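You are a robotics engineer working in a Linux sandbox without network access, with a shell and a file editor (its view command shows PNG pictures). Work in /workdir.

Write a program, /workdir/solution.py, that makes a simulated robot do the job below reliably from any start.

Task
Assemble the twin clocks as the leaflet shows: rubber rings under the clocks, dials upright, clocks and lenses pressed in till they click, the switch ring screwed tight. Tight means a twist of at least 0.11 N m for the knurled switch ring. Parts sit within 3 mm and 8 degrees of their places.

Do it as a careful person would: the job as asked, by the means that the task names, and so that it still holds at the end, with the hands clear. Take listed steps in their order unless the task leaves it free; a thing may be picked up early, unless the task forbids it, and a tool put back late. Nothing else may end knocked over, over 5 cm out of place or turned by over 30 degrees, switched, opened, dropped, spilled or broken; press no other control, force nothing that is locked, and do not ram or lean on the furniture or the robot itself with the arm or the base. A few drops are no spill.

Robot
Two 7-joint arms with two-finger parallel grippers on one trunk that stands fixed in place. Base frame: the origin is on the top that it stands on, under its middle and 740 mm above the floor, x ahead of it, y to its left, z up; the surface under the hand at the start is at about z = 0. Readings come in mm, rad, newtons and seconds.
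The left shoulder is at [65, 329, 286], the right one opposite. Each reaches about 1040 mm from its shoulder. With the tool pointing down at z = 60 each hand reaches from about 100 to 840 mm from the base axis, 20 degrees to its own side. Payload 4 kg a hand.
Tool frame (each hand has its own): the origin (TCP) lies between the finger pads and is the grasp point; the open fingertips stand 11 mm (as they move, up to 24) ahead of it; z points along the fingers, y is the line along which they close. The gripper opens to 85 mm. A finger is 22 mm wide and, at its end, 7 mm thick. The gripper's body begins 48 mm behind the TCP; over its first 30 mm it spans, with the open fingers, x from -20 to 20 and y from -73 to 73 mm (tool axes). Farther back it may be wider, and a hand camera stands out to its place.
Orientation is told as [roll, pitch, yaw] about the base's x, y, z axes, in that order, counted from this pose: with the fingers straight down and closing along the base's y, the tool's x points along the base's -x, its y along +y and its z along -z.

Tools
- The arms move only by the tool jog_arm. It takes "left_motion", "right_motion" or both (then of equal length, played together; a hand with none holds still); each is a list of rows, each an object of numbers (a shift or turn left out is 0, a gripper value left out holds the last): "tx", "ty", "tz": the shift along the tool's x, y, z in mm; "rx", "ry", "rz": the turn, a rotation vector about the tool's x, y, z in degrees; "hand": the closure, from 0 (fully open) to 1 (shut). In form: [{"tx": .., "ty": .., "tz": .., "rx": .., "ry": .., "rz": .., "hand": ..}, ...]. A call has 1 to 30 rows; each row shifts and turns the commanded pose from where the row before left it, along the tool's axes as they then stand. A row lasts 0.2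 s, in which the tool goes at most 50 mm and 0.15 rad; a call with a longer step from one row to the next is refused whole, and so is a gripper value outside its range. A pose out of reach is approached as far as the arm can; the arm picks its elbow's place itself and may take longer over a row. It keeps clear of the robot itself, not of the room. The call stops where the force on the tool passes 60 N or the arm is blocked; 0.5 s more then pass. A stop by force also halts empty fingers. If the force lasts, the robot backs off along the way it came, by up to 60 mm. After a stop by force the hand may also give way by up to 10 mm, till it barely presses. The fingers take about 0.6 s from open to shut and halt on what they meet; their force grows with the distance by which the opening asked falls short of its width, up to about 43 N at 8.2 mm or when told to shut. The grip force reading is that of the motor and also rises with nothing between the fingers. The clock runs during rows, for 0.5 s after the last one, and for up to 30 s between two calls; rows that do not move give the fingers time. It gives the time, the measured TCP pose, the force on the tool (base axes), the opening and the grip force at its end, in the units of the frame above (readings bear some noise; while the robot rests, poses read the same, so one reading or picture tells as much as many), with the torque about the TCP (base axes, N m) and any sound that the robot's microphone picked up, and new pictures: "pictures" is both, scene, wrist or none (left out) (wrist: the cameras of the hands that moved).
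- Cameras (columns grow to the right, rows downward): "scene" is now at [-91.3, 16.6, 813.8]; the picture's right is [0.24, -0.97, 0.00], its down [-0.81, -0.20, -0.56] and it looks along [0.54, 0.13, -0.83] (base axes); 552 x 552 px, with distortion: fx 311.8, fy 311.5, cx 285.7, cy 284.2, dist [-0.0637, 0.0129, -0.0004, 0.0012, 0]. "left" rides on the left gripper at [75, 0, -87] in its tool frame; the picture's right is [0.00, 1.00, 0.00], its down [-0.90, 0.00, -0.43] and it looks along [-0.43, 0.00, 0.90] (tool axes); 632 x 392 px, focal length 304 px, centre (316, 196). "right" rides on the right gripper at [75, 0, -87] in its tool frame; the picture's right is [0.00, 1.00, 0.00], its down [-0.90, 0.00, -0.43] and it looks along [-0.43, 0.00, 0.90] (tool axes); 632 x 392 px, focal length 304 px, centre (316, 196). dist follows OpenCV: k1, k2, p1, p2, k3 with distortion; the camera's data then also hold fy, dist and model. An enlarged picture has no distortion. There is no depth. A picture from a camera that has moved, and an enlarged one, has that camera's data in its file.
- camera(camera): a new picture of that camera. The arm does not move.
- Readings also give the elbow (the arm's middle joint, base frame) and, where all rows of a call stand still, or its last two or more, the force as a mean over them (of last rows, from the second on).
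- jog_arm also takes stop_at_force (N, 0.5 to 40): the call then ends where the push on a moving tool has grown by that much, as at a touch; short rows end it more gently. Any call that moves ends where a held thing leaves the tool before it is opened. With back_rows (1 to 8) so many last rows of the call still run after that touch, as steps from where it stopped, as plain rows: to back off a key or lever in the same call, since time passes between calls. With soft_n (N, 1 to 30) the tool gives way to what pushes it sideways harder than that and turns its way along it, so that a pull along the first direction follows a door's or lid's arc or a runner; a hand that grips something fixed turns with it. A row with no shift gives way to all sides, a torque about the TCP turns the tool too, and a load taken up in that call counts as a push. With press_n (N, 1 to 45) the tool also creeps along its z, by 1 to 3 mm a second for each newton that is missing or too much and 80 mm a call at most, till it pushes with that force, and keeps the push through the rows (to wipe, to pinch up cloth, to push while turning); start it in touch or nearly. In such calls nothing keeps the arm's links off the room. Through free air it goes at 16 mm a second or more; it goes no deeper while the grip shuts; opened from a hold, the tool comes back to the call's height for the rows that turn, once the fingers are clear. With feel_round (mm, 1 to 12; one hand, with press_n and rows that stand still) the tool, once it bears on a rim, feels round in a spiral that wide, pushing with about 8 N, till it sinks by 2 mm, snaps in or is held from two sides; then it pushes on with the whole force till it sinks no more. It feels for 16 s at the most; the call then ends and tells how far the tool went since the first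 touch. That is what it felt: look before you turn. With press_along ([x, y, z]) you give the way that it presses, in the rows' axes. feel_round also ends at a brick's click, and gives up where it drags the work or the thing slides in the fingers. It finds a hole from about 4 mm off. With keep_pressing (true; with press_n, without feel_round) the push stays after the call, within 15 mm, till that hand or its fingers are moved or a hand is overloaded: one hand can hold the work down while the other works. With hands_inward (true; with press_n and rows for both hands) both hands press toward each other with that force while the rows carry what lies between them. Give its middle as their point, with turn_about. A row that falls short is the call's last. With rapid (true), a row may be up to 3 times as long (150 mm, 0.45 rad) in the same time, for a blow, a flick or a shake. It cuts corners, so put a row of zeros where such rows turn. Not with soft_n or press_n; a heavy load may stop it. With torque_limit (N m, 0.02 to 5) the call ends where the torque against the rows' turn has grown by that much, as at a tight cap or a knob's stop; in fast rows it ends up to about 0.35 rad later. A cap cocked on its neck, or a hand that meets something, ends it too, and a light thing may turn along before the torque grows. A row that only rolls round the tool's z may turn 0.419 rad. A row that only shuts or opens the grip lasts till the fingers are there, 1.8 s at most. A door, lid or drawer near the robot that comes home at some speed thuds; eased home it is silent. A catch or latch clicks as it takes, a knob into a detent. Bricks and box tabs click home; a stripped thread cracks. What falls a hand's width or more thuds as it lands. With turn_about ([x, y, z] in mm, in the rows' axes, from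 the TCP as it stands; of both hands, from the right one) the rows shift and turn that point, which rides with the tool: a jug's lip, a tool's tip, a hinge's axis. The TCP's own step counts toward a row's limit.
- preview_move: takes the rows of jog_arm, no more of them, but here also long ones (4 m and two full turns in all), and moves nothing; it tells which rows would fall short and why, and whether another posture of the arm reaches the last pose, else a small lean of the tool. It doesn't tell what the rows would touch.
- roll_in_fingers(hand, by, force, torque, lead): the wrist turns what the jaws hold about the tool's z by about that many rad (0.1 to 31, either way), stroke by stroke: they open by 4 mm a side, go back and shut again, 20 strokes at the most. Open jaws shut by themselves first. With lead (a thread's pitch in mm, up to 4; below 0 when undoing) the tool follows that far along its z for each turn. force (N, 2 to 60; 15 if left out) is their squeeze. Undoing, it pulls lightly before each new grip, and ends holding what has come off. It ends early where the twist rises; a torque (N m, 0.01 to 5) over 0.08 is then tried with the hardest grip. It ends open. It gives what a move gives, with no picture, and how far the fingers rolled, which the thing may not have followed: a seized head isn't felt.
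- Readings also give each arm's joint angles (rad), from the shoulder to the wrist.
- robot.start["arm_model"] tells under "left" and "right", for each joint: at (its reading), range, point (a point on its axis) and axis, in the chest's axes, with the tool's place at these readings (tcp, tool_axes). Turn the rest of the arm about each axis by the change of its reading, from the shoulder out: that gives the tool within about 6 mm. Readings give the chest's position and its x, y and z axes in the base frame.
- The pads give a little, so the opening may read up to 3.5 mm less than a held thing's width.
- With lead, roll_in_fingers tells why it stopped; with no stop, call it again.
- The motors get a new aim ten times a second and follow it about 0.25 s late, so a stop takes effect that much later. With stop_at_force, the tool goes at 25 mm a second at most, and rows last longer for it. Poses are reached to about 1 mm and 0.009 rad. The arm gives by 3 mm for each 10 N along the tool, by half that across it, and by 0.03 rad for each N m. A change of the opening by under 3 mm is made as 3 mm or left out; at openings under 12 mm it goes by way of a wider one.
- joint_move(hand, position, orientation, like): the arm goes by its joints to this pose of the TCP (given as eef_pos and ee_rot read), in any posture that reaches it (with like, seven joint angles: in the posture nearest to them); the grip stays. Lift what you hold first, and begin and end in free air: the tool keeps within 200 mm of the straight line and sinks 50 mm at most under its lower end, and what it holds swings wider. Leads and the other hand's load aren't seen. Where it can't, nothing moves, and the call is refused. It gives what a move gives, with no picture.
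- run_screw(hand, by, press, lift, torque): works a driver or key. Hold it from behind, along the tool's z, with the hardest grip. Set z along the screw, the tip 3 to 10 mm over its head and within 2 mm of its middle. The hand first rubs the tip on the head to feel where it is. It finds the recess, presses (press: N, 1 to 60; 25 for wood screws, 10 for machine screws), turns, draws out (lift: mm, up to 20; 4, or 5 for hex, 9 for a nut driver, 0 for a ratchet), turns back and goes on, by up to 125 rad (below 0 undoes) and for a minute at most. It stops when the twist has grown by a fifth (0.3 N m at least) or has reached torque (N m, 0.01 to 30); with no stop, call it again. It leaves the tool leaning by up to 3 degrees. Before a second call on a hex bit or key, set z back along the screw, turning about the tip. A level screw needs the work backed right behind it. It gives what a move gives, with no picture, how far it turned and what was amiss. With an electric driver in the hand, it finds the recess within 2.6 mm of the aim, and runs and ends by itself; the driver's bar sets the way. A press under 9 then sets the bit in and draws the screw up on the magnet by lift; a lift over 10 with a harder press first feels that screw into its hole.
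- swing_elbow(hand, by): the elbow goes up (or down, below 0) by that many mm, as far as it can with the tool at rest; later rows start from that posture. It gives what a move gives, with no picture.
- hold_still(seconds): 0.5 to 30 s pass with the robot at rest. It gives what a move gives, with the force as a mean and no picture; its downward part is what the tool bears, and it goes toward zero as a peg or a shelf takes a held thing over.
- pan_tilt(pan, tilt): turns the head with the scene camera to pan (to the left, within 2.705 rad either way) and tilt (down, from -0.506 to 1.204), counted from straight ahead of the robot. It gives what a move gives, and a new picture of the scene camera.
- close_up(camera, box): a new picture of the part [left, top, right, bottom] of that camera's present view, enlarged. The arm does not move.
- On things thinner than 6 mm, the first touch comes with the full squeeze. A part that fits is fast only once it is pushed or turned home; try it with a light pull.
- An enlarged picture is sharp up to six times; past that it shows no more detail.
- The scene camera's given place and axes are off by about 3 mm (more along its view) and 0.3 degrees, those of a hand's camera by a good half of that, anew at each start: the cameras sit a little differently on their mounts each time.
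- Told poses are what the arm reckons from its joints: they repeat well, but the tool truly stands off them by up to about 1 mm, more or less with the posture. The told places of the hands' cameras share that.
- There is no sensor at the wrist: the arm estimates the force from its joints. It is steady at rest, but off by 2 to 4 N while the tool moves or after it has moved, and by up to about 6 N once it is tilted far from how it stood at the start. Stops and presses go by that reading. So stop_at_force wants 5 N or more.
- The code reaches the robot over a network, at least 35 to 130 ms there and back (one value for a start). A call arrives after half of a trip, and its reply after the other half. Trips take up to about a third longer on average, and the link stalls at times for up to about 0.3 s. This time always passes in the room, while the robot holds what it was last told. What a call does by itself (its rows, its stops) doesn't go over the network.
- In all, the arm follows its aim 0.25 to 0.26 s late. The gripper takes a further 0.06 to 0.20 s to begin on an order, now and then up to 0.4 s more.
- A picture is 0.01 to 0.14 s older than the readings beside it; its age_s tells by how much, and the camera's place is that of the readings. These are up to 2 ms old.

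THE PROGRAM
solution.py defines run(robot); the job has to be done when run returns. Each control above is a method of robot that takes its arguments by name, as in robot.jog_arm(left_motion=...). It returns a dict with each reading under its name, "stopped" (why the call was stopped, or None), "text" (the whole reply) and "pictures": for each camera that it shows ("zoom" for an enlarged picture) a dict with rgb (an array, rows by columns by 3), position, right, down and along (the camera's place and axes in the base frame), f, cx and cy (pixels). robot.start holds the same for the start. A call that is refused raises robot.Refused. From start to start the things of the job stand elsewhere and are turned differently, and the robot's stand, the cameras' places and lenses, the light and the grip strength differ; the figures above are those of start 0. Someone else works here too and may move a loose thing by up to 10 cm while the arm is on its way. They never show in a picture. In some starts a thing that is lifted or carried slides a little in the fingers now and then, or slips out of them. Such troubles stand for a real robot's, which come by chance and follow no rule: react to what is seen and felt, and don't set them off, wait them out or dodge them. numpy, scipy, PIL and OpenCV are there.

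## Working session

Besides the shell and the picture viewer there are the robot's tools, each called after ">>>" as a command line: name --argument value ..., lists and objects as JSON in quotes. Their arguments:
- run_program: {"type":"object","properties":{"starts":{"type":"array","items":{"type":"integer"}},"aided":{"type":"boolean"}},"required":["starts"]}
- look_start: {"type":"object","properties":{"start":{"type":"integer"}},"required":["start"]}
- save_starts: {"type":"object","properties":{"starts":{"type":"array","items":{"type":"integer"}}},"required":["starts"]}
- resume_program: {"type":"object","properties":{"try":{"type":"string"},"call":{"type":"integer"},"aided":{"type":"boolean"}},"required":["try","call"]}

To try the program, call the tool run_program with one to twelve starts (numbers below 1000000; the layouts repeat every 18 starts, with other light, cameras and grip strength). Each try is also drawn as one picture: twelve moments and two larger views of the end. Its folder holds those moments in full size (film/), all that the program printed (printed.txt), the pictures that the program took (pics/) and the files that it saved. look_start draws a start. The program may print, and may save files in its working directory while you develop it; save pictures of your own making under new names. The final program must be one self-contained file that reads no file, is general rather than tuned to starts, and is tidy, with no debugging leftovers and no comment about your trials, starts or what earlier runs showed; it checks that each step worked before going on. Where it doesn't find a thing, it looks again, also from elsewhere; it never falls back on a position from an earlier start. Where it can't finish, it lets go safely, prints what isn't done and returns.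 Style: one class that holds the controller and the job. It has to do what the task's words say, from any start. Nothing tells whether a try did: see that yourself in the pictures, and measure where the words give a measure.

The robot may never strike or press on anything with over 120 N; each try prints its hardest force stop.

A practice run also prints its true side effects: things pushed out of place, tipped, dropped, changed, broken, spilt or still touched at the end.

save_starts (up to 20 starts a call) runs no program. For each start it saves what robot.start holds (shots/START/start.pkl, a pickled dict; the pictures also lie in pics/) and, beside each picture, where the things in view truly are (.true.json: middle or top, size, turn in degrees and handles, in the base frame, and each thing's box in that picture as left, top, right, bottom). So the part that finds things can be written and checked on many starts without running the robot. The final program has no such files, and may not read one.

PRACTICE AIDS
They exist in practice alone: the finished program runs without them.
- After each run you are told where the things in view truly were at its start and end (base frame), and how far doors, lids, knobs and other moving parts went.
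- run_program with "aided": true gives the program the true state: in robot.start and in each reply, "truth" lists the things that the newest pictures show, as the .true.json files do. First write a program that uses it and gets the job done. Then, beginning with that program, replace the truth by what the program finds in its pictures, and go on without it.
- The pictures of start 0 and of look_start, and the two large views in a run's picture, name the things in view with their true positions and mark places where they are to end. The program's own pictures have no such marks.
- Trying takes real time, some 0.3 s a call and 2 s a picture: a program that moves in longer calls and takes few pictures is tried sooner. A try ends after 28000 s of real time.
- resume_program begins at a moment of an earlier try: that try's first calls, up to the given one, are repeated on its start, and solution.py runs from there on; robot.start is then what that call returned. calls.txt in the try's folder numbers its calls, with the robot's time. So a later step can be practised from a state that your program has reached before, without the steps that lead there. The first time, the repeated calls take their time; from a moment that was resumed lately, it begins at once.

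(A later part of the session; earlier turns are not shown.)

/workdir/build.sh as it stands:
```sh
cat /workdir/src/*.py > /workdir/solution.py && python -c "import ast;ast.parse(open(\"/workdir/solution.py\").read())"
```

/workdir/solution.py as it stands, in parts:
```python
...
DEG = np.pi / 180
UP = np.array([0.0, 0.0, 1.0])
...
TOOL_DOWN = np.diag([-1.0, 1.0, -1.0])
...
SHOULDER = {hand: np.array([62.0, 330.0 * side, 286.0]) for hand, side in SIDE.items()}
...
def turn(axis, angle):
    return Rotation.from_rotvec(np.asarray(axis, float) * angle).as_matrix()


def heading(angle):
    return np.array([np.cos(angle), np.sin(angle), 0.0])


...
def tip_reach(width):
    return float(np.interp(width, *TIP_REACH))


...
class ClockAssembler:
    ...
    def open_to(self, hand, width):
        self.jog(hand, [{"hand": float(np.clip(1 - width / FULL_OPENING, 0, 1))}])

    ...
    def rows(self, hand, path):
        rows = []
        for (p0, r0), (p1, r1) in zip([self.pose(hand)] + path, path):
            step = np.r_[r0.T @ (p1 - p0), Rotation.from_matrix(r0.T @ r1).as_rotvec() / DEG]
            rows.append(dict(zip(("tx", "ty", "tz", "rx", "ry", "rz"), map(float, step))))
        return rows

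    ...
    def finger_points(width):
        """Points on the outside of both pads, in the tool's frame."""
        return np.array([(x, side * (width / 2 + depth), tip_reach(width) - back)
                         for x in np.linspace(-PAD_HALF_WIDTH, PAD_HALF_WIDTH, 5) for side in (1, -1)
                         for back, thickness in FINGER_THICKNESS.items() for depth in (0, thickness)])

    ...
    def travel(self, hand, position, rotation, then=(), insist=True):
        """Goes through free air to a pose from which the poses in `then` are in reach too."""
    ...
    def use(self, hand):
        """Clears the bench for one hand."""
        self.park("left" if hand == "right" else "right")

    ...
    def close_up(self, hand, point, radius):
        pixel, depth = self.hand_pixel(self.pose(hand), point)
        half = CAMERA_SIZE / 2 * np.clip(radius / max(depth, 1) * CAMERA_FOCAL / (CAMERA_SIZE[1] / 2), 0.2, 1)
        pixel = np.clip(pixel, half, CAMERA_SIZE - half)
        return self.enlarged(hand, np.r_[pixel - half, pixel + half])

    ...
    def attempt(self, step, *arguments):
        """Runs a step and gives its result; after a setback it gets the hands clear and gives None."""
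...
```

View /workdir/v/a.png

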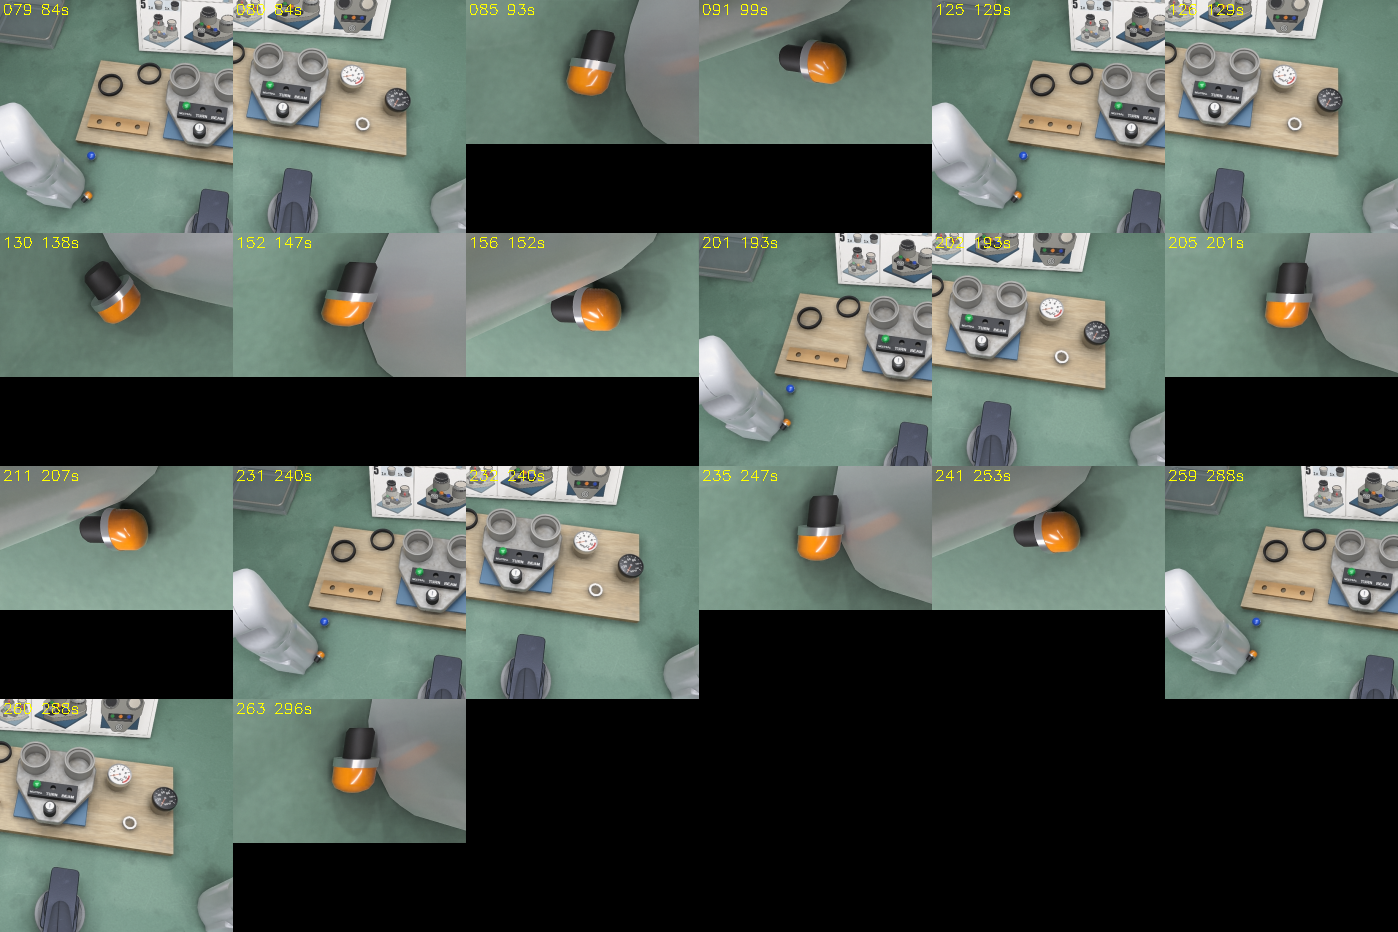

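```bash
cd /workdir && cat src/90_debug.py; for d in runs/*_start*; do s=${d##*start}; if [ $((s%18)) = 12 ]; then echo $d $(ls $d | tr '\n' ' '); fi; done | cut -c1-150; grep -n -A14 "^----- orange" runs/035_start408/log.txt | cut -c1-200 | head -60
```

```text
np.set_printoptions(precision=2, suppress=True, linewidth=200)
COUNT = [0]
LOG = open('log.txt', 'w')
def log(*a):
    print(*[round(float(x), 2) if isinstance(x, (float, np.floating)) else x for x in a], file=LOG, flush=True)
def brief(reply):
    return [l[:230] for l in reply["text"].splitlines() if any(k in l for k in ("heard", "stopped", "first touch", "rolled"))]
def save(tag, view, A, what):
    import pickle
    COUNT[0] += 1
    pickle.dump((view, what), open("%03d_%s.pkl" % (COUNT[0], tag), "wb"))
NAMES = {'green lamp lens': 'green lens', 'orange lamp lens': 'orange lens', 'blue lamp lens': 'blue lens', 'rubber mounting ring': 'rubber ring',
         'knurled switch ring': 'switch ring', 'black speedometer': 'black clock', 'white rev counter': 'white clock'}
def _enlarged(self, camera, box):
    reply = self.robot.close_up(camera=camera, box=[int(round(edge)) for edge in box])
    self.truth = reply.get("truth") or []
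    return self.view(camera, reply["pictures"]["zoom"])
ClockAssembler.enlarged = _enlarged
def truly(A, name, centre, rotation):
    for t in A.truth:
        if NAMES.get(t["name"]) == name and np.linalg.norm(t["centre"] - centre) < 40:
            log("   TRUE", (t["centre"] - centre) @ rotation, "tilt", t["tilt"], "yaw", t["yaw"])
_shortfall = ClockAssembler.shortfall
def _logged(self, hand, path):
    text = _shortfall(self, hand, path)
    if text:
        log("   objection", hand, path[-1][0].round(), path[-1][1][:, 2], path[-1][1][:, 0], " ".join(text.split())[:260])
    return text
ClockAssembler.shortfall = _logged
_routes = ClockAssembler.routes
def _r(self, hand, goal):
    n = 0
    for path in _routes(self, hand, goal):
        n += 1
        yield path
    if not n:
        log("   no route", hand, goal[0], goal[1][:, 2], goal[1][:, 0], "from", self.pose(hand)[0])
ClockAssembler.routes = _r

def trace(e):
    import traceback
    return traceback.format_exc() if isinstance(e, (ValueError, cv2.error)) else ""
JL = open('joints.txt', 'w')
_jog = ClockAssembler.jog
def _j(self, hand, rows, **o):
    r = _jog(self, hand, rows, **o)
    p, R = self.pose(hand)
    if "heard" in r["text"]: log("      HEARD", hand, len(rows), list(o), p, brief(r), r.get("heard"))
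    print(round(r["clock"], 1), hand[0], len(rows), p.round(), R[:, 2], round(np.arctan2(-R[1, 0], -R[0, 0]) / DEG), np.array(r[hand + "_joint angles"]), np.array(r[hand + "_elbow"]).round(), file=JL, flush=True)
    return r
ClockAssembler.jog = _j

PRESET, LAST = 0, 0
if PRESET or LAST:
    _init = ClockAssembler.__init__
    def _i(self, robot):
        _init(self, robot)
        self.fitted = SEATS[:PRESET]; self.begun.add(SEATS[PRESET].label)
    ClockAssembler.__init__ = _i
    SEATS = SEATS[:LAST or 8]


DROPS, TRENCH, ONLY = 0, False, "clock"
if DROPS: ROUNDS_PER_SEAT = 8
if DROPS:
    import sys as _sys
    _rng = np.random.default_rng()
    _plan = {}
    _glide, _advance = ClockAssembler.glide, ClockAssembler.advance
    def _a(self, seat):
        self.seat_now = seat.label
        _plan.setdefault(seat.label, _rng.choice(["pick", "travel", "enter"], p=[0.15, 0.8, 0.05]) if _rng.random() < DROPS and ONLY in seat.part else None)
        return _advance(self, seat)
    def _g(self, hand, path):
        caller = _sys._getframe(1).f_code.co_name
        outer = _sys._getframe(2).f_code.co_name
        if TRENCH and caller == "pick" and self.holding(hand) and _plan.get(self.seat_now) and "clock" not in self.grip.name:
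            _glide(self, hand, path)
            R = self.pose(hand)[1]
            spot = self.placed(self.housing, [_rng.uniform(3, 25), _rng.uniform(-22, 22), 122 + SHAPES[self.grip.name].height / 2])
            if self.travel(hand, spot - R @ self.grip.centre, R):
                _plan[self.seat_now] = "pick"
                path = [self.pose(hand)]
            else: return
        elif TRENCH: return _glide(self, hand, path)
        if self.holding(hand) and _plan.get(self.seat_now) == caller and outer != "park":
            _plan[self.seat_now] = None
            dense = [pose for a, b in zip([self.pose(hand)] + path, path) for pose in self.line(a, b, 48)]
            k = len(dense) - 1 if caller == "pick" else int(_rng.integers(len(dense)))
            if k: self.follow(hand, dense[:k])
            rows = self.rows(hand, dense[k:k + 2])
            rows[0]["hand"] = float(np.clip(1 - (self.grip.width + 8) / FULL_OPENING, 0, 1))
            self.jog(hand, rows)
            p, R = self.pose(hand)
            log("Setback DROP", self.grip.name, caller, (p + R @ self.grip.centre).round(), "housing", ((p + R @ self.grip.centre - [*self.housing[:2], 0]) @ turn(UP, self.housing[2])).round())
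            self.jog(hand, [{"hand": 1.0}])
            t = [t for t in self.robot.camera(camera="scene").get("truth") or [] if NAMES.get(t["name"]) == self.grip.name]
            log("Setback LANDED", [(np.round(x["centre"]).tolist(), x["tilt"]) for x in t])
            raise Setback("injected")
        return _glide(self, hand, path)
    ClockAssembler.glide, ClockAssembler.advance = _g, _a
runs/009_start12 calls.txt film film.png pics printed.txt solution.py
runs/010_start12 calls.txt film film.png pics printed.txt solution.py
runs/012_start12 calls.txt film film.png pics printed.txt solution.py
runs/013_start12 calls.txt film film.png pics printed.txt solution.py
runs/015_start12 calls.txt film film.png pics printed.txt solution.py
runs/016_start12 calls.txt film film.png pics printed.txt solution.py
runs/018_start12 001_seat.pkl 002_inhand.pkl 003_inspect.pkl 004_inspect.pkl 005_inhand.pkl 006_inhand.pkl 007_seat.pkl 008_inhand.pkl 009_inspect.pkl
runs/021_start12 001_confirm.pkl 002_seat.pkl 003_inhand.pkl 004_inspect.pkl 005_inspect.pkl 006_confirm.pkl 007_confirm.pkl 008_inhand.pkl 009_confir
runs/035_start408 001_confirm.pkl 002_seat.pkl 003_inhand.pkl 004_inspect.pkl 005_inspect.pkl 006_confirm.pkl 007_inhand.pkl 008_confirm.pkl 009_seat.
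runs/042_start1020 calls.txt film film.png pics printed.txt solution.py
runs/044_start77016 calls.txt film film.png pics printed.txt solution.py
22:----- orange lens 78.3
23-survey [ 0.27  0.06 -0.  ] 0.91
24-   no route right [  8.14 192.68 118.21] [ 0.  0. -1.] [-0.34  0.94  0.  ] from [ 349.1 -560.2  182. ]
25-   no route right [-117.22  276.3   149.01] [ 0.  0. -1.] [0.42 0.91 0.  ] from [159.6 196.7 154.9]
26-   objection right [-80. 200. 149.] [-0.  0. -1.] [-0.34  0.94  0.  ] right hand would fall short: row 17, 18, 19, 20, 21, 22, 23, 24, 25, 26, 27, 28, 29, 30 (row 17: the arm would meet the robot's
27-   objection right [-121.  237.  127.] [ 0.16  0.34 -0.93] [0.39 0.84 0.37] right hand would fall short: row 14, 15, 16, 17, 18, 19, 20, 21, 22, 23, 24, 25, 26, 27, 28 (row 14: the arm would meet t
28-   no route right [-120.41  331.63  127.25] [ 0.35  0.13 -0.93] [0.87 0.32 0.37] from [159.6 196.7 154.9]
29-   no route right [-73.95 338.92 149.01] [ 0.  0. -1.] [-0.42 -0.91  0.  ] from [159.6 196.7 154.9]
30-examine orange lens [ 44.31 263.16  15.  ] -> [ 41.59 270.82   9.57] [ 0.84 -0.55 -0.02] [0.64 0.29 0.7  0.22]
31-options 0 []
32-options 1 ['r7.6']
33-   objection right [ 36. 262.  28.] [ 0.12  0.23 -0.97] [-0.53 -0.81 -0.26] right hand would fall short: row 21, 22, 23, 24, 25, 26 (row 21: the arm would meet the robot's body; short by 4.0 mm and
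34-   objection right [ 36. 262.  28.] [ 0.12  0.23 -0.97] [-0.53 -0.81 -0.26] right hand would fall short: row 21, 22, 23, 24, 25, 26 (row 21: the arm would meet the robot's body; short by 4.0 mm and
35-options 30 ['r-4.4', 'r-4.4', 'r-4.1', 'r-4.1']
36-   objection right [ 15. 277.  28.] [ 0.15  0.27 -0.95] [-0.87  0.5  -0.  ] right hand would fall short: row 18, 19, 20, 21, 22, 23, 24, 25, 26, 27, 28, 29, 30 (row 18: the arm would meet the robot
--
55:----- orange lens 118.1
56-survey [ 0.27  0.08 -0.  ] 0.9
57-   objection right [  4. 200. 118.] [-0.  0. -1.] [-0.34  0.94  0.  ] right hand would fall short: row 21, 22, 23, 24, 25, 26, 27, 28, 29, 30 (row 21: joint 6, 7 at its end (1 is at the shoulder); 
58-   objection right [155. 202. 154.] [ 0. -0. -1.] [ 0.43  0.9  -0.  ] right hand would fall short: row 5, 6, 7, 8, 9, 10, 11, 12 (row 5: the arm would meet the other arm; short by 7.0 mm and 0.122 
59-   objection right [155. 202. 154.] [ 0. -0. -1.] [ 0.43  0.9  -0.  ] right hand would fall short: row 18, 19, 20, 21, 22, 23, 24, 25, 26, 27, 28, 29, 30 (row 18: joint 6, 7 at its end (1 is at the
60-   no route right [-122.23  280.28  148.64] [ 0.  0. -1.] [0.43 0.9  0.  ] from [155.5 202.  154. ]
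61-   objection right [-85. 204. 149.] [-0.  0. -1.] [-0.34  0.94  0.  ] right hand would fall short: row 17, 18, 19, 20, 21, 22, 23, 24, 25, 26, 27, 28, 29, 30 (row 17: the arm would meet the robot's
62-   no route right [-125.72  241.18  126.87] [ 0.16  0.34 -0.93] [0.4  0.84 0.37] from [155.5 202.  154. ]
63-   no route right [-125.04  335.63  126.87] [ 0.35  0.13 -0.93] [0.87 0.31 0.37] from [155.5 202.  154. ]
64-examine orange lens [ 40.11 270.28  15.  ] -> [ 37.09 274.57   9.24] [ 0.82 -0.47  0.32] [0.74 0.27 0.81 0.29]
65-options 0 []
66-options 0 []
67-options 0 []
68-options 30 ['r-4.2', 'r-4.2', 'r-4.0', 'r-4.0']
69-   objection right [ 10. 281.  28.] [ 0.15  0.27 -0.95] [-0.87  0.5  -0.  ] right hand would fall short: row 18, 19, 20, 21, 22, 23, 24, 25, 26, 27, 28, 29, 30 (row 18: the arm would meet the robot
--
88:----- orange lens 160.1
89-survey [ 0.28  0.07 -0.  ] 0.91
90-   objection right [  6. 196. 118.] [-0.  0. -1.] [-0.34  0.94  0.  ] right hand would fall short: row 21, 22, 23, 24, 25, 26, 27, 28, 29, 30 (row 21: joint 6, 7 at its end (1 is at the shoulder); 
91-   objection right [157. 198. 154.] [ 0. -0. -1.] [ 0.43  0.9  -0.  ] right hand would fall short: row 6, 7, 8, 9, 10, 11, 12 (row 6: the arm would meet the other arm; short by 8.0 mm and 0.14 rad;
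92-   objection right [157. 198. 154.] [ 0. -0. -1.] [ 0.43  0.9  -0.  ] right hand would fall short: row 19, 20, 21, 22, 23, 24, 25, 26, 27, 28, 29, 30 (row 19: joint 6, 7 at its end (1 is at the sho
93-   objection right [-119.  277.  149.] [ 0.  0. -1.] [0.43 0.9  0.  ] right hand would fall short: row 12, 13, 14, 15, 16, 17, 18, 19, 20, 21, 22, 23, 24, 25, 26, 27, 28, 29, 30 (row 12: the arm wo
94-   objection right [-82. 201. 149.] [ 0.  0. -1.] [-0.34  0.94  0.  ] right hand would fall short: row 17, 18, 19, 20, 21, 22, 23, 24, 25, 26, 27, 28, 29, 30 (row 17: the arm would meet the robot's
95-   objection right [-123.  238.  128.] [ 0.16  0.34 -0.93] [0.4  0.84 0.37] right hand would fall short: row 14, 15, 16, 17, 18, 19, 20, 21, 22, 23, 24, 25, 26, 27, 28 (row 14: the arm would meet t
96-   no route right [-122.17  332.72  127.69] [ 0.35  0.13 -0.93] [0.87 0.31 0.37] from [157.5 197.  155.9]
97-   no route right [-75.14 339.55 149.45] [ 0.  0. -1.] [-0.43 -0.9   0.  ] from [157.5 197.  155.9]
98-examine orange lens [ 42.34 266.01  15.  ] -> [ 39.68 271.84   9.97] [ 0.86 -0.5  -0.13] [0.67 0.26 0.69 0.17]
99-options 30 ['r-4.4', 'r-4.4', 'r-4.1', 'r-4.1']
100-   objection right [ 13. 278.  28.] [ 0.15  0.27 -0.95] [-0.87  0.5  -0.  ] right hand would fall short: row 18, 19, 20, 21, 22, 23, 24, 25, 26, 27, 28, 29, 30 (row 18: the arm would meet the robo
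101-   objection right [ 13. 278.  28.] [ 0.15  0.27 -0.95] [ 0.87 -0.5  -0.  ] right hand would fall short: row 7, 8, 9, 15 (row 7: the arm would meet the robot's body; short by 13.0 mm and 0.122 rad
102-   objection right [ 17. 276.  30.] [-0.29  0.5  -0.82] [-0.79  0.36  0.5 ] right hand would fall short: row 14, 15 (row 14: the arm would meet the robot's body; short by 6.0 mm and 0.0 rad; no cl
--
127:----- orange lens 207.3
128-survey [ 0.28  0.05 -0.  ] 0.9
129-   objection right [ 97. 191. 118.] [ 0. -0. -1.] [ 0.42  0.91 -0.  ] right hand would fall short: row 20, 21, 22, 23, 24, 25, 26, 27, 28, 29, 30 (row 20: joint 7 at its end (1 is at the shoulder)
130-   objection right [ 50. 202. 118.] [ 0. -0. -1.] [0.94 0.34 0.  ] right hand would fall short: row 24, 25, 26, 27, 28, 29, 30 (row 24: joint 7 at its end (1 is at the shoulder); short by 0.0 mm a
131-   objection right [ 27. 180. 118.] [ 0. -0. -1.] [ 0.94  0.34 -0.  ] right hand would fall short: row 3, 4, 5, 6, 7, 8, 9, 10, 11, 12 (row 3: the arm would meet the other arm; short by 1.0 mm and
132-   objection right [ 27. 180. 118.] [ 0. -0. -1.] [0.94 0.34 0.  ] right hand would fall short: row 25, 26, 27, 28, 29, 30 (row 25: joint 7 at its end (1 is at the shoulder); short by 2.0 mm and 0
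133-   objection right [220. 262. 154.] [ 0. -0. -1.] [-0.34  0.94 -0.  ] right hand would fall short: row 17, 18, 19, 20, 21, 22, 23, 24, 25, 26, 27, 28, 29, 30 (row 17: joint 7 at its end (1 is at t
134-   objection right [182. 191. 154.] [ 0. -0. -1.] [ 0.42  0.91 -0.  ] right hand would fall short: row 20, 21, 22, 23, 24, 25, 26, 27, 28, 29, 30 (row 20: joint 6, 7 at its end (1 is at the should
135-   objection right [182. 191. 154.] [ 0. -0. -1.] [ 0.42  0.91 -0.  ] right hand would fall short: row 20, 21, 22, 23, 24, 25, 26, 27, 28, 29, 30 (row 20: joint 6, 7 at its end (1 is at the should
136-   objection right [226. 224. 133.] [-0.13  0.35 -0.93] [-0.32  0.87  0.37] right hand would fall short: row 18, 19, 20, 21, 22, 23, 24, 25, 26, 27, 28, 29, 30 (row 18: joint 7 at its end (1 is at
137-   objection right [165. 230. 185.] [ 0. -0. -1.] [-0.34  0.94 -0.  ] right hand would fall short: row 18, 19, 20, 21, 22, 23, 24, 25, 26, 27, 28, 29, 30 (row 18: joint 6, 7 at its end (1 is at th
138-   objection right [124. 160. 154.] [ 0. -0. -1.] [ 0.94  0.34 -0.  ] right hand would fall short: row 1, 2, 3, 4, 5, 6, 7, 8, 9, 10, 11, 12 (row 1: the arm would meet the other arm; short by 8.0 
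```

```bash
cd /workdir && sed -n '/def fixtures/,/def survey/p' solution.py | head -150; sed -n '/def ease/,/def [a-z_]*(/p;/def body/,/def [a-z_]*(/p' solution.py
```

```text
    def fixtures(self):
        """Outlines, at their tops, of the housing with what is fitted to it."""
        fitted = [circle(*seat.at, seat.foot + SHAPES[seat.part].height, SHAPES[seat.part].radius)
                  for seat in self.fitted]
        return [self.placed(self.housing, block) for block in HOUSING_BLOCKS + fitted]

    def leaflet_sheet(self):
        return self.placed(self.leaflet, on_leaflet(rectangle(0, 297, -212, 212, 0)))

    def draw_maps(self):
        """The heights of what stands fixed, and those that a travelling hand keeps above."""
        def raised(heights, tops):
            for top in tops:
                cells = ((top[:, :2] - MAP_ORIGIN) / MAP_CELL * 16).round().astype(np.int32)[:, ::-1]
                layer = cv2.fillConvexPoly(np.zeros_like(heights), cv2.convexHull(cells.copy()), top[0, 2], shift=4)
                heights = np.maximum(heights, layer)
            return heights

        slope = np.tan(LEAFLET_LEAN)
        bench = [self.placed(self.board, top) for top in (rectangle(-110, 110, -280, 280, BOARD_TOP), LENS_HOLDER)]
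        bench += [self.placed(self.leaflet, rectangle(z * slope - 3, 180, -214, 214, z)) for z in range(4, 272, 4)]
        bench = raised(np.zeros(MAP_SHAPE, np.float32), bench + self.fixtures())
        margin = cv2.getStructuringElement(cv2.MORPH_ELLIPSE, (9, 9))
        self.heights = raised(bench, ROBOT_BLOCKS)
        self.airspace = np.maximum(self.heights, np.maximum(cv2.dilate(bench, margin), CLUTTER_HEIGHT))

    def blocking(self, on_housing):
        """Bodies in whose outlines no part is looked for."""
        blocks = ROBOT_BLOCKS + ([] if on_housing else self.fixtures())
        bodies = [np.vstack([np.minimum(top, [np.inf, np.inf, 300]), top * [1, 1, 0]]) for top in blocks]
        return bodies + [self.leaflet_sheet()]

    def grounded(self, view, pixel, lift):
        """The point that shows at a pixel, if it is so far over the map."""
        ray = self.on_level(view, pixel, np.arange(135.0, 0, -2)[:, None])
        return ray[np.argmax(ray[:, 2] <= np.minimum(self.height_at(ray), CUP_RIM) + lift)]

    def sightings(self, view, sign, on_housing):
        """Points where a view shows a sign of a part, each with how well it does."""
        shade, band, lacking, lift, _ = sign
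        grain, middle = 1.5, np.array(view.image.shape[1::-1]) / 2
        middle = self.on_level(view, middle, BOARD_TOP + lift)
        top = self.redrawn(self.masked(view, self.blocking(on_housing)), middle, 400, grain, -UP)

        def share(name, inner, outer):
            steps = np.arange(-round(outer / grain), round(outer / grain) + 1) * grain
            radii = np.hypot(steps, steps[:, None])
            kernel = ((radii >= inner) & (radii <= outer)).astype(np.float32)
            has, seen = (cv2.filter2D(image, -1, kernel / kernel.sum())
                         for image in (self.shade(top, name) * top.seen, top.seen))
            return has / np.maximum(seen, 0.6), seen

        score = share(shade, *band)[0]
        for has, seen in (share(shade if on_housing else "taken", *other) for other in lacking):
            score -= 0.7 * has + 0.3 * (1 - seen)
        peaks = (score >= cv2.dilate(score, np.ones((17, 17), np.uint8))) & (score > 0.12)
        found = []
        for row, column in zip(*np.nonzero(peaks)):
            point = self.grounded(top, (column, row), lift)
            if ((BENCH_AREA[0] < point[:2]) & (point[:2] < BENCH_AREA[1])).all():
                darkness = sample(self.shade(top, "dim"), self.project(top, point + circle(0, 0, 8, 10))).mean()
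                found.append(Record(point=point, score=float(score[row, column]), darkness=darkness))
        return found

    # ----------------------------------------------------------------- parts

    @staticmethod
    def hidden(shape, points, eye):
        """Which points, in a part's frame, the part itself hides from an eye."""
        steps = np.geomspace(0.7, 2 * shape.size, 18)[:, None, None]
        probes = points + steps * unit(eye - points)
        radius, height = np.hypot(probes[..., 0], probes[..., 1]), probes[..., 2] + shape.height / 2
        outer = np.interp(height, shape.profile[:, 1], shape.profile[:, 0], left=0, right=0)
        return ((radius < outer - 0.3) & (radius > shape.bore * 1.01)
                & (np.abs(probes[..., 2]) < shape.height / 2 - 0.05)).any(0)

    def outline(self, shape, eye):
        """The edges of a part that an eye in its frame sees."""
        facing = swing(UP, unit(-eye))
        loops = list(shape.marks)
        for rim in shape.rims:
            local = (rim - eye) @ facing
            loops.append(rim[cv2.convexHull((local[:, :2] / local[:, 2:] * 100).astype(np.float32),
                                            returnPoints=False).ravel()])
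        points, tangents = along_loops(loops, shape.size / 12)
        keep = ~self.hidden(shape, points, eye)
        return points[keep], tangents[keep]

    def part_pattern(self, view, shape, centre, axis):
        frame = swing(UP, axis)
        eye = (view.position - centre) @ frame
        points, tangents = self.outline(shape, eye)
        patches = []
        for shade, skin in shape.skins.items():
            normals, to_eye = unit(skin[:, 3:]), unit(eye - skin[:, :3])
            areas = (skin[:, 3:] * to_eye).sum(1)
            if shade == "chrome":
                mirrored = 2 * normals * (normals * to_eye).sum(1)[:, None] - to_eye
                areas = areas * (mirrored @ frame[2] > 0)
            skin, areas = skin[areas > 0], areas[areas > 0]
            areas = areas * ~self.hidden(shape, skin[:, :3], eye)
            patches.append((skin[:, :3] @ frame.T + centre, areas))
        whole = max(sum(areas.sum() for _, areas in patches), shape.area)
        patches = [(skin, 0.6 * areas / whole) for skin, areas in patches]
        return self.pattern(view, (points @ frame.T + centre, tangents @ frame.T, 1.0), patches)

    def likeness(self, name, views, centre, axis):
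        """How well each view shows a part at a pose: by its edges, and by its shades."""
        shape, scores = SHAPES[name], []
        for view in views:
            view = self.redrawn(view, centre, shape.size * 1.3, shape.size / 45)
            pixels, weights = self.part_pattern(view, shape, centre, axis)
            layers = (sample(self.features(view, shape.skins, 0.7), pixels) * weights).sum(0)
            scores.append((layers[:2].sum(), layers[2:].sum()))
        return np.array(scores)

    def refine(self, name, views, centre, axis, slack=(5, 5, 5, 0.3, 0.3), frame=None, rough=True):
        """A part's pose fitted to the edges; the slack is along and about the axes of a frame."""
        shape, frame = SHAPES[name], swing(UP, axis) if frame is None else frame
        upright = swing(UP, axis)

        def pose_of(values):
            return centre + frame @ values[:3], cv2.Rodrigues(frame[:, :2] @ values[3:])[0] @ upright

        def edges_for(view, values, edges):
            position, rotation = pose_of(values)
            edges = edges or self.outline(shape, (view.position - position) @ rotation)
            return view, edges[0] @ rotation.T + position, edges[1] @ rotation.T, edges

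        near = [self.redrawn(view, centre, shape.size * 1.5, shape.size / 60) for view in views]
        reaches = shape.size / 30 * np.array([3, 2.4, 1.8, 1.3] * rough + [1, 0.8, 0.8])
        values, _ = self.fit_edges(near, edges_for, np.zeros(5), reaches, np.array(slack))
        position, rotation = pose_of(values)
        scores = self.likeness(name, views, position, rotation[:, 2])
        return Record(name=name, centre=position, axis=rotation[:, 2], scores=scores, score=scores.mean(0).sum())

    @staticmethod
    def attitudes(name, step):
        """Directions that a part's axis may have as it lies about."""
        tilts = {"lens": (30, 60, 90, 120, 155, 180), "clock": (25, 45, 63, 83, 180), "ring": (18, 35, 55, 90)}
        return [UP] + [heading(angle) * np.sin(tilt) + UP * np.cos(tilt)
                       for tilt in np.array(tilts[name.split()[1]]) * DEG
                       for angle in np.arange(0, 2 * np.pi, step / max(np.sin(tilt), 0.01))]

    def best_places(self, name, views, point, places, axes, grain):
        """For each direction of a part's axis, the best of some places near a point; the best of them first."""
        shape = SHAPES[name]
        span = np.linalg.norm(places - point, axis=1).max()
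        near = [self.redrawn(view, point, shape.size + span, grain) for view in views]
        features = [self.features(view, shape.skins, 1.3) for view in near]
    def ease(self, hand, position, rotation=TOOL_DOWN):
        """How easily, up to 1, a hand reaches a pose; below 0 if it does not."""
        return min(self.reach_margin(hand, position, rotation) / 100, 1)

    def hands_for(self, point):
    def body(part):
        return SHAPES[part.name].corners @ swing(UP, part.axis).T + part.centre

    def sunken(self, part, seat):
```

```bash
cd /workdir && awk '/^----- orange/{f=1} /^----- blue/{f=0} f' runs/035_start408/log.txt | grep -v "no route" | sed -E 's/right hand would fall short: row [0-9, ]+\(//; s/short by//; s/\(1 is at the shoulder\)//; s/the arm would//' | awk '!/objection/ || /\[ *[0-9-]+\. +2[0-9][0-9]\. +[0-9][0-9]\.\]/' | cut -c1-175 | head -70; cd dev; python at.py 042_start1020 75 200 200 all
```

```text
----- orange lens 78.3
survey [ 0.27  0.06 -0.  ] 0.91
examine orange lens [ 44.31 263.16  15.  ] -> [ 41.59 270.82   9.57] [ 0.84 -0.55 -0.02] [0.64 0.29 0.7  0.22]
options 0 []
options 1 ['r7.6']
   objection right [ 36. 262.  28.] [ 0.12  0.23 -0.97] [-0.53 -0.81 -0.26] row 21:  meet the robot's body;  4.0 mm and 0.087 rad; no clear posture reaches the last pose from 
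   objection right [ 36. 262.  28.] [ 0.12  0.23 -0.97] [-0.53 -0.81 -0.26] row 21:  meet the robot's body;  4.0 mm and 0.087 rad; no clear posture reaches the last pose from 
options 30 ['r-4.4', 'r-4.4', 'r-4.1', 'r-4.1']
   objection right [ 15. 277.  28.] [ 0.15  0.27 -0.95] [-0.87  0.5  -0.  ] row 18:  meet the robot's body;  5.0 mm and 0.122 rad; no clear posture reaches the last pose from 
   objection right [ 15. 277.  28.] [ 0.15  0.27 -0.95] [ 0.87 -0.5  -0.  ] row 7:  meet the robot's body;  11.0 mm and 0.105 rad; no clear posture reaches the last pose from 
   objection right [ 19. 275.  30.] [-0.29  0.5  -0.82] [-0.79  0.36  0.5 ] row 14:  meet the robot's body;  4.0 mm and 0.0 rad; no clear posture reaches the last pose from he
   objection right [ 19. 275.  30.] [-0.29  0.5  -0.82] [ 0.79 -0.36 -0.5 ] row 15:  meet the robot's body;  4.0 mm and 0.0 rad; no clear posture reaches the last pose from he
   objection right [  7. 277.  30.] [ 0.5   0.29 -0.82] [-0.79  0.55 -0.29] row 14:  meet the robot's body;  3.0 mm and 0.07 rad; another posture of the arm reaches the last p
   objection right [  7. 277.  30.] [ 0.5   0.29 -0.82] [ 0.79 -0.55  0.29] row 12:  meet the robot's body;  5.0 mm and 0.035 rad; another posture of the arm reaches the last 
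   objection right [  7. 277.  30.] [ 0.5   0.29 -0.82] [ 0.79 -0.55  0.29] row 22:  meet the robot's body;  23.0 mm and 0.035 rad; another posture of the arm reaches the last
   objection right [  7. 277.  30.] [ 0.5   0.29 -0.82] [ 0.79 -0.55  0.29] row 20: joint 7 at its end ;  5.0 mm and 0.314 rad; another posture of the arm reaches the last pos
   objection right [ 12. 282.  29.] [ 0.27  0.15 -0.95] [-0.7   0.71 -0.08] row 13:  meet the other arm;  4.0 mm and 0.105 rad; no clear posture reaches the last pose from her
   objection right [ 12. 282.  29.] [ 0.27  0.15 -0.95] [ 0.7  -0.71  0.08] row 6:  meet the other arm;  14.0 mm and 0.14 rad; no clear posture reaches the last pose from here
   objection right [ 15. 277.  28.] [ 0.15  0.27 -0.95] [-0.87  0.5  -0.  ] row 18:  meet the robot's body;  5.0 mm and 0.122 rad; no clear posture reaches the last pose from 
   objection right [ 15. 277.  28.] [ 0.15  0.27 -0.95] [ 0.87 -0.5  -0.  ] row 7:  meet the robot's body;  11.0 mm and 0.105 rad; no clear posture reaches the last pose from 
   objection right [ 14. 270.  29.] [ 0.    0.31 -0.95] [ 0.97 -0.25 -0.08] row 8:  meet the other arm;  8.0 mm and 0.07 rad; no clear posture reaches the last pose from here;
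   objection right [  6. 283.  30.] [ 0.57 -0.   -0.82] [-0.71  0.5  -0.5 ] row 10:  meet the other arm;  8.0 mm and 0.175 rad; another posture of the arm reaches the last pos
   objection right [  6. 283.  30.] [ 0.57 -0.   -0.82] [ 0.71 -0.5   0.5 ] row 16:  meet the robot's body;  8.0 mm and 0.052 rad; another posture of the arm reaches the last 
   objection right [ 12. 271.  29.] [ 0.15  0.27 -0.95] [-0.96  0.27 -0.08] row 19:  meet the robot's body;  6.0 mm and 0.157 rad; no clear posture reaches the last pose from 
rake right [ 48.09 258.65  42.85] [ 42.43 -42.43   0.  ] True [-0.29  0.5  -0.82] [0.73 0.67 0.15]
press 7 {} [ 48.6 259.2  39.3] [ -34.03    8.77 -137.28] [1.2, -1.7, 6.5] []
raked [ 88.6 217.1  23.6]
----- orange lens 118.1
survey [ 0.27  0.08 -0.  ] 0.9
examine orange lens [ 40.11 270.28  15.  ] -> [ 37.09 274.57   9.24] [ 0.82 -0.47  0.32] [0.74 0.27 0.81 0.29]
options 0 []
options 0 []
options 0 []
options 30 ['r-4.2', 'r-4.2', 'r-4.0', 'r-4.0']
   objection right [ 10. 281.  28.] [ 0.15  0.27 -0.95] [-0.87  0.5  -0.  ] row 18:  meet the robot's body;  5.0 mm and 0.122 rad; no clear posture reaches the last pose from 
   objection right [ 10. 281.  28.] [ 0.15  0.27 -0.95] [ 0.87 -0.5  -0.  ] row 6:  meet the other arm;  9.0 mm and 0.087 rad; no clear posture reaches the last pose from here
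   objection right [  1. 281.  30.] [ 0.5   0.29 -0.82] [-0.79  0.55 -0.29] row 15:  meet the robot's body;  8.0 mm and 0.175 rad; another posture of the arm reaches the last 
   objection right [  1. 281.  30.] [ 0.5   0.29 -0.82] [ 0.79 -0.55  0.29] row 12:  meet the robot's body;  6.0 mm and 0.052 rad; another posture of the arm reaches the last 
   objection right [  1. 281.  30.] [ 0.5   0.29 -0.82] [ 0.79 -0.55  0.29] row 22:  meet the other arm;  8.0 mm and 0.017 rad; another posture of the arm reaches the last pos
   objection right [  1. 281.  30.] [ 0.5   0.29 -0.82] [ 0.79 -0.55  0.29] row 19: joint 7 at its end ;  1.0 mm and 0.052 rad; another posture of the arm reaches the last pos
   objection right [  8. 286.  29.] [ 0.27  0.15 -0.95] [-0.7   0.71 -0.08] row 13:  meet the other arm;  9.0 mm and 0.244 rad; no clear posture reaches the last pose from her
   objection right [  8. 286.  29.] [ 0.27  0.15 -0.95] [ 0.7  -0.71  0.08] row 5:  meet the other arm;  10.0 mm and 0.105 rad; no clear posture reaches the last pose from her
   objection right [ 11. 275.  30.] [-0.29  0.5  -0.82] [-0.79  0.36  0.5 ] row 14:  meet the robot's body;  3.0 mm and 0.0 rad; no clear posture reaches the last pose from he
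   objection right [ 11. 275.  30.] [-0.29  0.5  -0.82] [ 0.79 -0.36 -0.5 ] row 16:  meet the robot's body;  35.0 mm and 0.0 rad; no clear posture reaches the last pose from h
   objection right [ 10. 281.  28.] [ 0.15  0.27 -0.95] [-0.87  0.5  -0.  ] row 18:  meet the robot's body;  5.0 mm and 0.122 rad; no clear posture reaches the last pose from 
   objection right [ 10. 281.  28.] [ 0.15  0.27 -0.95] [ 0.87 -0.5  -0.  ] row 6:  meet the other arm;  9.0 mm and 0.087 rad; no clear posture reaches the last pose from here
   objection right [  2. 283.  29.] [ 0.5   0.29 -0.82] [-0.67  0.73 -0.15] row 15:  meet the robot's body;  11.0 mm and 0.262 rad; another posture of the arm reaches the last
   objection right [  2. 283.  29.] [ 0.5   0.29 -0.82] [ 0.67 -0.73  0.15] row 13:  meet the robot's body;  6.0 mm and 0.052 rad; another posture of the arm reaches the last 
   objection right [  2. 283.  29.] [ 0.5   0.29 -0.82] [ 0.67 -0.73  0.15] row 23:  meet the other arm;  26.0 mm and 0.035 rad; another posture of the arm reaches the last po
   objection right [  2. 283.  29.] [ 0.5   0.29 -0.82] [ 0.67 -0.73  0.15] row 20: joint 7 at its end ;  3.0 mm and 0.07 rad; another posture of the arm reaches the last pose
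rake right [ 43.59 262.13  45.61] [ 42.43 -42.43   0.  ] True [-0.29  0.5  -0.82] [-0.62  0.56  0.55]
press 7 {} [ 44.5 262.1  42.9] [ 10.31  33.69 -41.83] [1.0, -3.0, 6.0] []
raked [ 82.9 221.1  26.1]
----- orange lens 160.1
survey [ 0.28  0.07 -0.  ] 0.91
examine orange lens [ 42.34 266.01  15.  ] -> [ 39.68 271.84   9.97] [ 0.86 -0.5  -0.13] [0.67 0.26 0.69 0.17]
options 30 ['r-4.4', 'r-4.4', 'r-4.1', 'r-4.1']
   objection right [ 13. 278.  28.] [ 0.15  0.27 -0.95] [-0.87  0.5  -0.  ] row 18:  meet the robot's body;  4.0 mm and 0.122 rad; no clear posture reaches the last pose from 
   objection right [ 13. 278.  28.] [ 0.15  0.27 -0.95] [ 0.87 -0.5  -0.  ] row 7:  meet the robot's body;  13.0 mm and 0.122 rad; no clear posture reaches the last pose from 
   objection right [ 17. 276.  30.] [-0.29  0.5  -0.82] [-0.79  0.36  0.5 ] row 14:  meet the robot's body;  6.0 mm and 0.0 rad; no clear posture reaches the last pose from he
   objection right [ 17. 276.  30.] [-0.29  0.5  -0.82] [ 0.79 -0.36 -0.5 ] row 15:  meet the robot's body;  6.0 mm and 0.0 rad; no clear posture reaches the last pose from he
   objection right [  4. 278.  30.] [ 0.5   0.29 -0.82] [-0.79  0.55 -0.29] row 15:  meet the robot's body;  8.0 mm and 0.175 rad; another posture of the arm reaches the last 
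   objection right [  4. 278.  30.] [ 0.5   0.29 -0.82] [ 0.79 -0.55  0.29] row 12:  meet the robot's body;  8.0 mm and 0.07 rad; another posture of the arm reaches the last p
   objection right [  4. 278.  30.] [ 0.5   0.29 -0.82] [ 0.79 -0.55  0.29] row 23:  meet the robot's body;  24.0 mm and 0.035 rad; another posture of the arm reaches the last
   objection right [  4. 278.  30.] [ 0.5   0.29 -0.82] [ 0.79 -0.55  0.29] row 19: joint 7 at its end ;  1.0 mm and 0.052 rad; another posture of the arm reaches the last pos
   objection right [ 10. 283.  29.] [ 0.27  0.15 -0.95] [-0.7   0.71 -0.08] row 13:  meet the other arm;  4.0 mm and 0.105 rad; no clear posture reaches the last pose from her
   objection right [ 10. 283.  29.] [ 0.27  0.15 -0.95] [ 0.7  -0.71  0.08] row 6:  meet the robot's body;  14.0 mm and 0.14 rad; no clear posture reaches the last pose from h
   objection right [ 13. 278.  28.] [ 0.15  0.27 -0.95] [-0.87  0.5  -0.  ] row 18:  meet the robot's body;  4.0 mm and 0.122 rad; no clear posture reaches the last pose from 
   objection right [ 13. 278.  28.] [ 0.15  0.27 -0.95] [ 0.87 -0.5  -0.  ] row 7:  meet the robot's body;  13.0 mm and 0.122 rad; no clear posture reaches the last pose from 
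   objection right [ 15. 278.  30.] [ 0.    0.31 -0.95] [-0.5  -0.82 -0.27] row 23:  meet the robot's body;  2.0 mm and 0.052 rad; no clear posture reaches the last pose from 
(600, 1400, 3)
```

View /workdir/v/a.png

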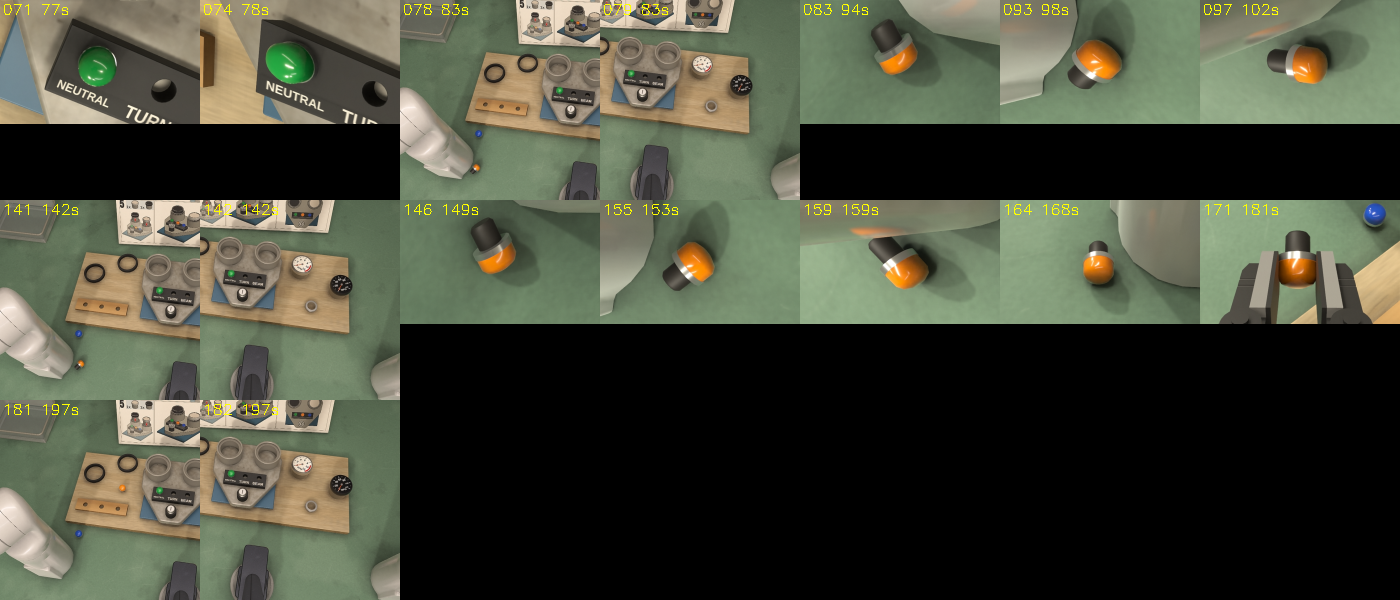

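```bash
cd /workdir && cat > dev/exp1.py <<'E'

def run(robot):
    import pickle, re
    A = ClockAssembler(robot)
    A.attempt(A.learn_bench, 0.15)
    A.use("right"); A.open_to("right", 0)
    out = []
    C = SHOULDER["left"] * [1, 1, 0]
    pts = A.finger_points(0)
    for yaw in (0, -90, -180, 90):
        R0 = turn(heading(30 * DEG), 35 * DEG) @ turn(UP, yaw * DEG) @ TOOL_DOWN
        ok = A.travel("right", [150, 170, 170], R0)
        log("yaw", yaw, ok, A.state["right_joint angles"])
        if not ok: continue
        if yaw == 0:
            cv2.imwrite("base_view.png", A.close_up("right", np.array([30, 300, 20.]), 70).image[..., ::-1])
        for lean, phi, az in itertools.product((25, 35, 45), (-90, -75, -60, -40), (-70, -110, -130, -145)):
            R = turn(heading((phi + 90) * DEG), lean * DEG) @ turn(UP, yaw * DEG) @ TOOL_DOWN
            z = 3 - (pts @ R.T)[:, 2].min()
            def at(r):
                p = C + heading(az * DEG) * r - R[:, 2] * tip_reach(0); p[2] = z
                return p
            radii = np.linspace(104, 50, 28)
            path = [(at(110) + 60 * UP, R), (at(110), R)] + [(at(r), R) for r in radii]
            text = robot.preview_move(right_motion=A.rows("right", path))["text"]
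            m = re.search(r"\(row (\d+): ([^;]*);", text)
            k = int(m.group(1)) if m else 31
            out.append(dict(yaw=yaw, lean=lean, phi=phi, az=az, row=k, why=m.group(2) if m else "", pose=path[max(k - 2, 0)], text=text))
    pickle.dump(out, open("exp.pkl", "wb"))
E
sh build.sh && cat dev/exp1.py >> solution.py
```

```text
(no output)
```

>>> run_program --starts '[77016]' --aided true

```text
start 77016: the program ran to its end; ended at 76 s after 233 calls; force stops 0; side effects: none; picture: runs/045_start77016/film.png
truly, at the start (base frame, mm): clock housing middle [269.0, 50.0, 59.0], turned -90.0 degrees; rubber mounting ring middle [311.0, 285.0, 24.0], turned -90.0 degrees; rubber mounting ring middle [357.0, 198.0, 24.0], turned -106.0 degrees; green lamp lens middle [253.0, 232.0, 30.0], turned -125.0 degrees; orange lamp lens middle [41.0, 271.0, 9.0], turned -124.0 degrees; blue lamp lens middle [131.0, 284.0, 12.0], turned 42.0 degrees; black speedometer middle [271.0, -198.0, 42.0], turned -69.0 degrees; white rev counter middle [316.0, -95.0, 42.0], turned -115.0 degrees; knurled switch ring middle [216.0, -130.0, 23.0], turned -90.0 degrees; clocks leaflet middle [546.0, 43.0, 133.0], turned -85.0 degrees; clock parts board middle [271.0, 50.0, 13.0], turned -90.0 degrees
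truly, at the end (base frame, mm): clock housing middle [269.0, 50.0, 59.0], turned -90.0 degrees; rubber mounting ring middle [311.0, 285.0, 24.0], turned -90.0 degrees; rubber mounting ring middle [357.0, 198.0, 24.0], turned -106.0 degrees; green lamp lens middle [253.0, 232.0, 30.0], turned -125.0 degrees; orange lamp lens middle [41.0, 271.0, 9.0], turned -124.0 degrees; blue lamp lens middle [131.0, 284.0, 12.0], turned 42.0 degrees; black speedometer middle [271.0, -198.0, 42.0], turned -69.0 degrees; white rev counter middle [316.0, -95.0, 42.0], turned -115.0 degrees; knurled switch ring middle [216.0, -130.0, 23.0], turned -90.0 degrees; water tub middle [466.0, 550.0, 28.0], turned -90.0 degrees; clock parts board middle [271.0, 50.0, 13.0], turned -90.0 degrees; clocks leaflet middle [546.0, 43.0, 133.0], turned -85.0 degrees
```

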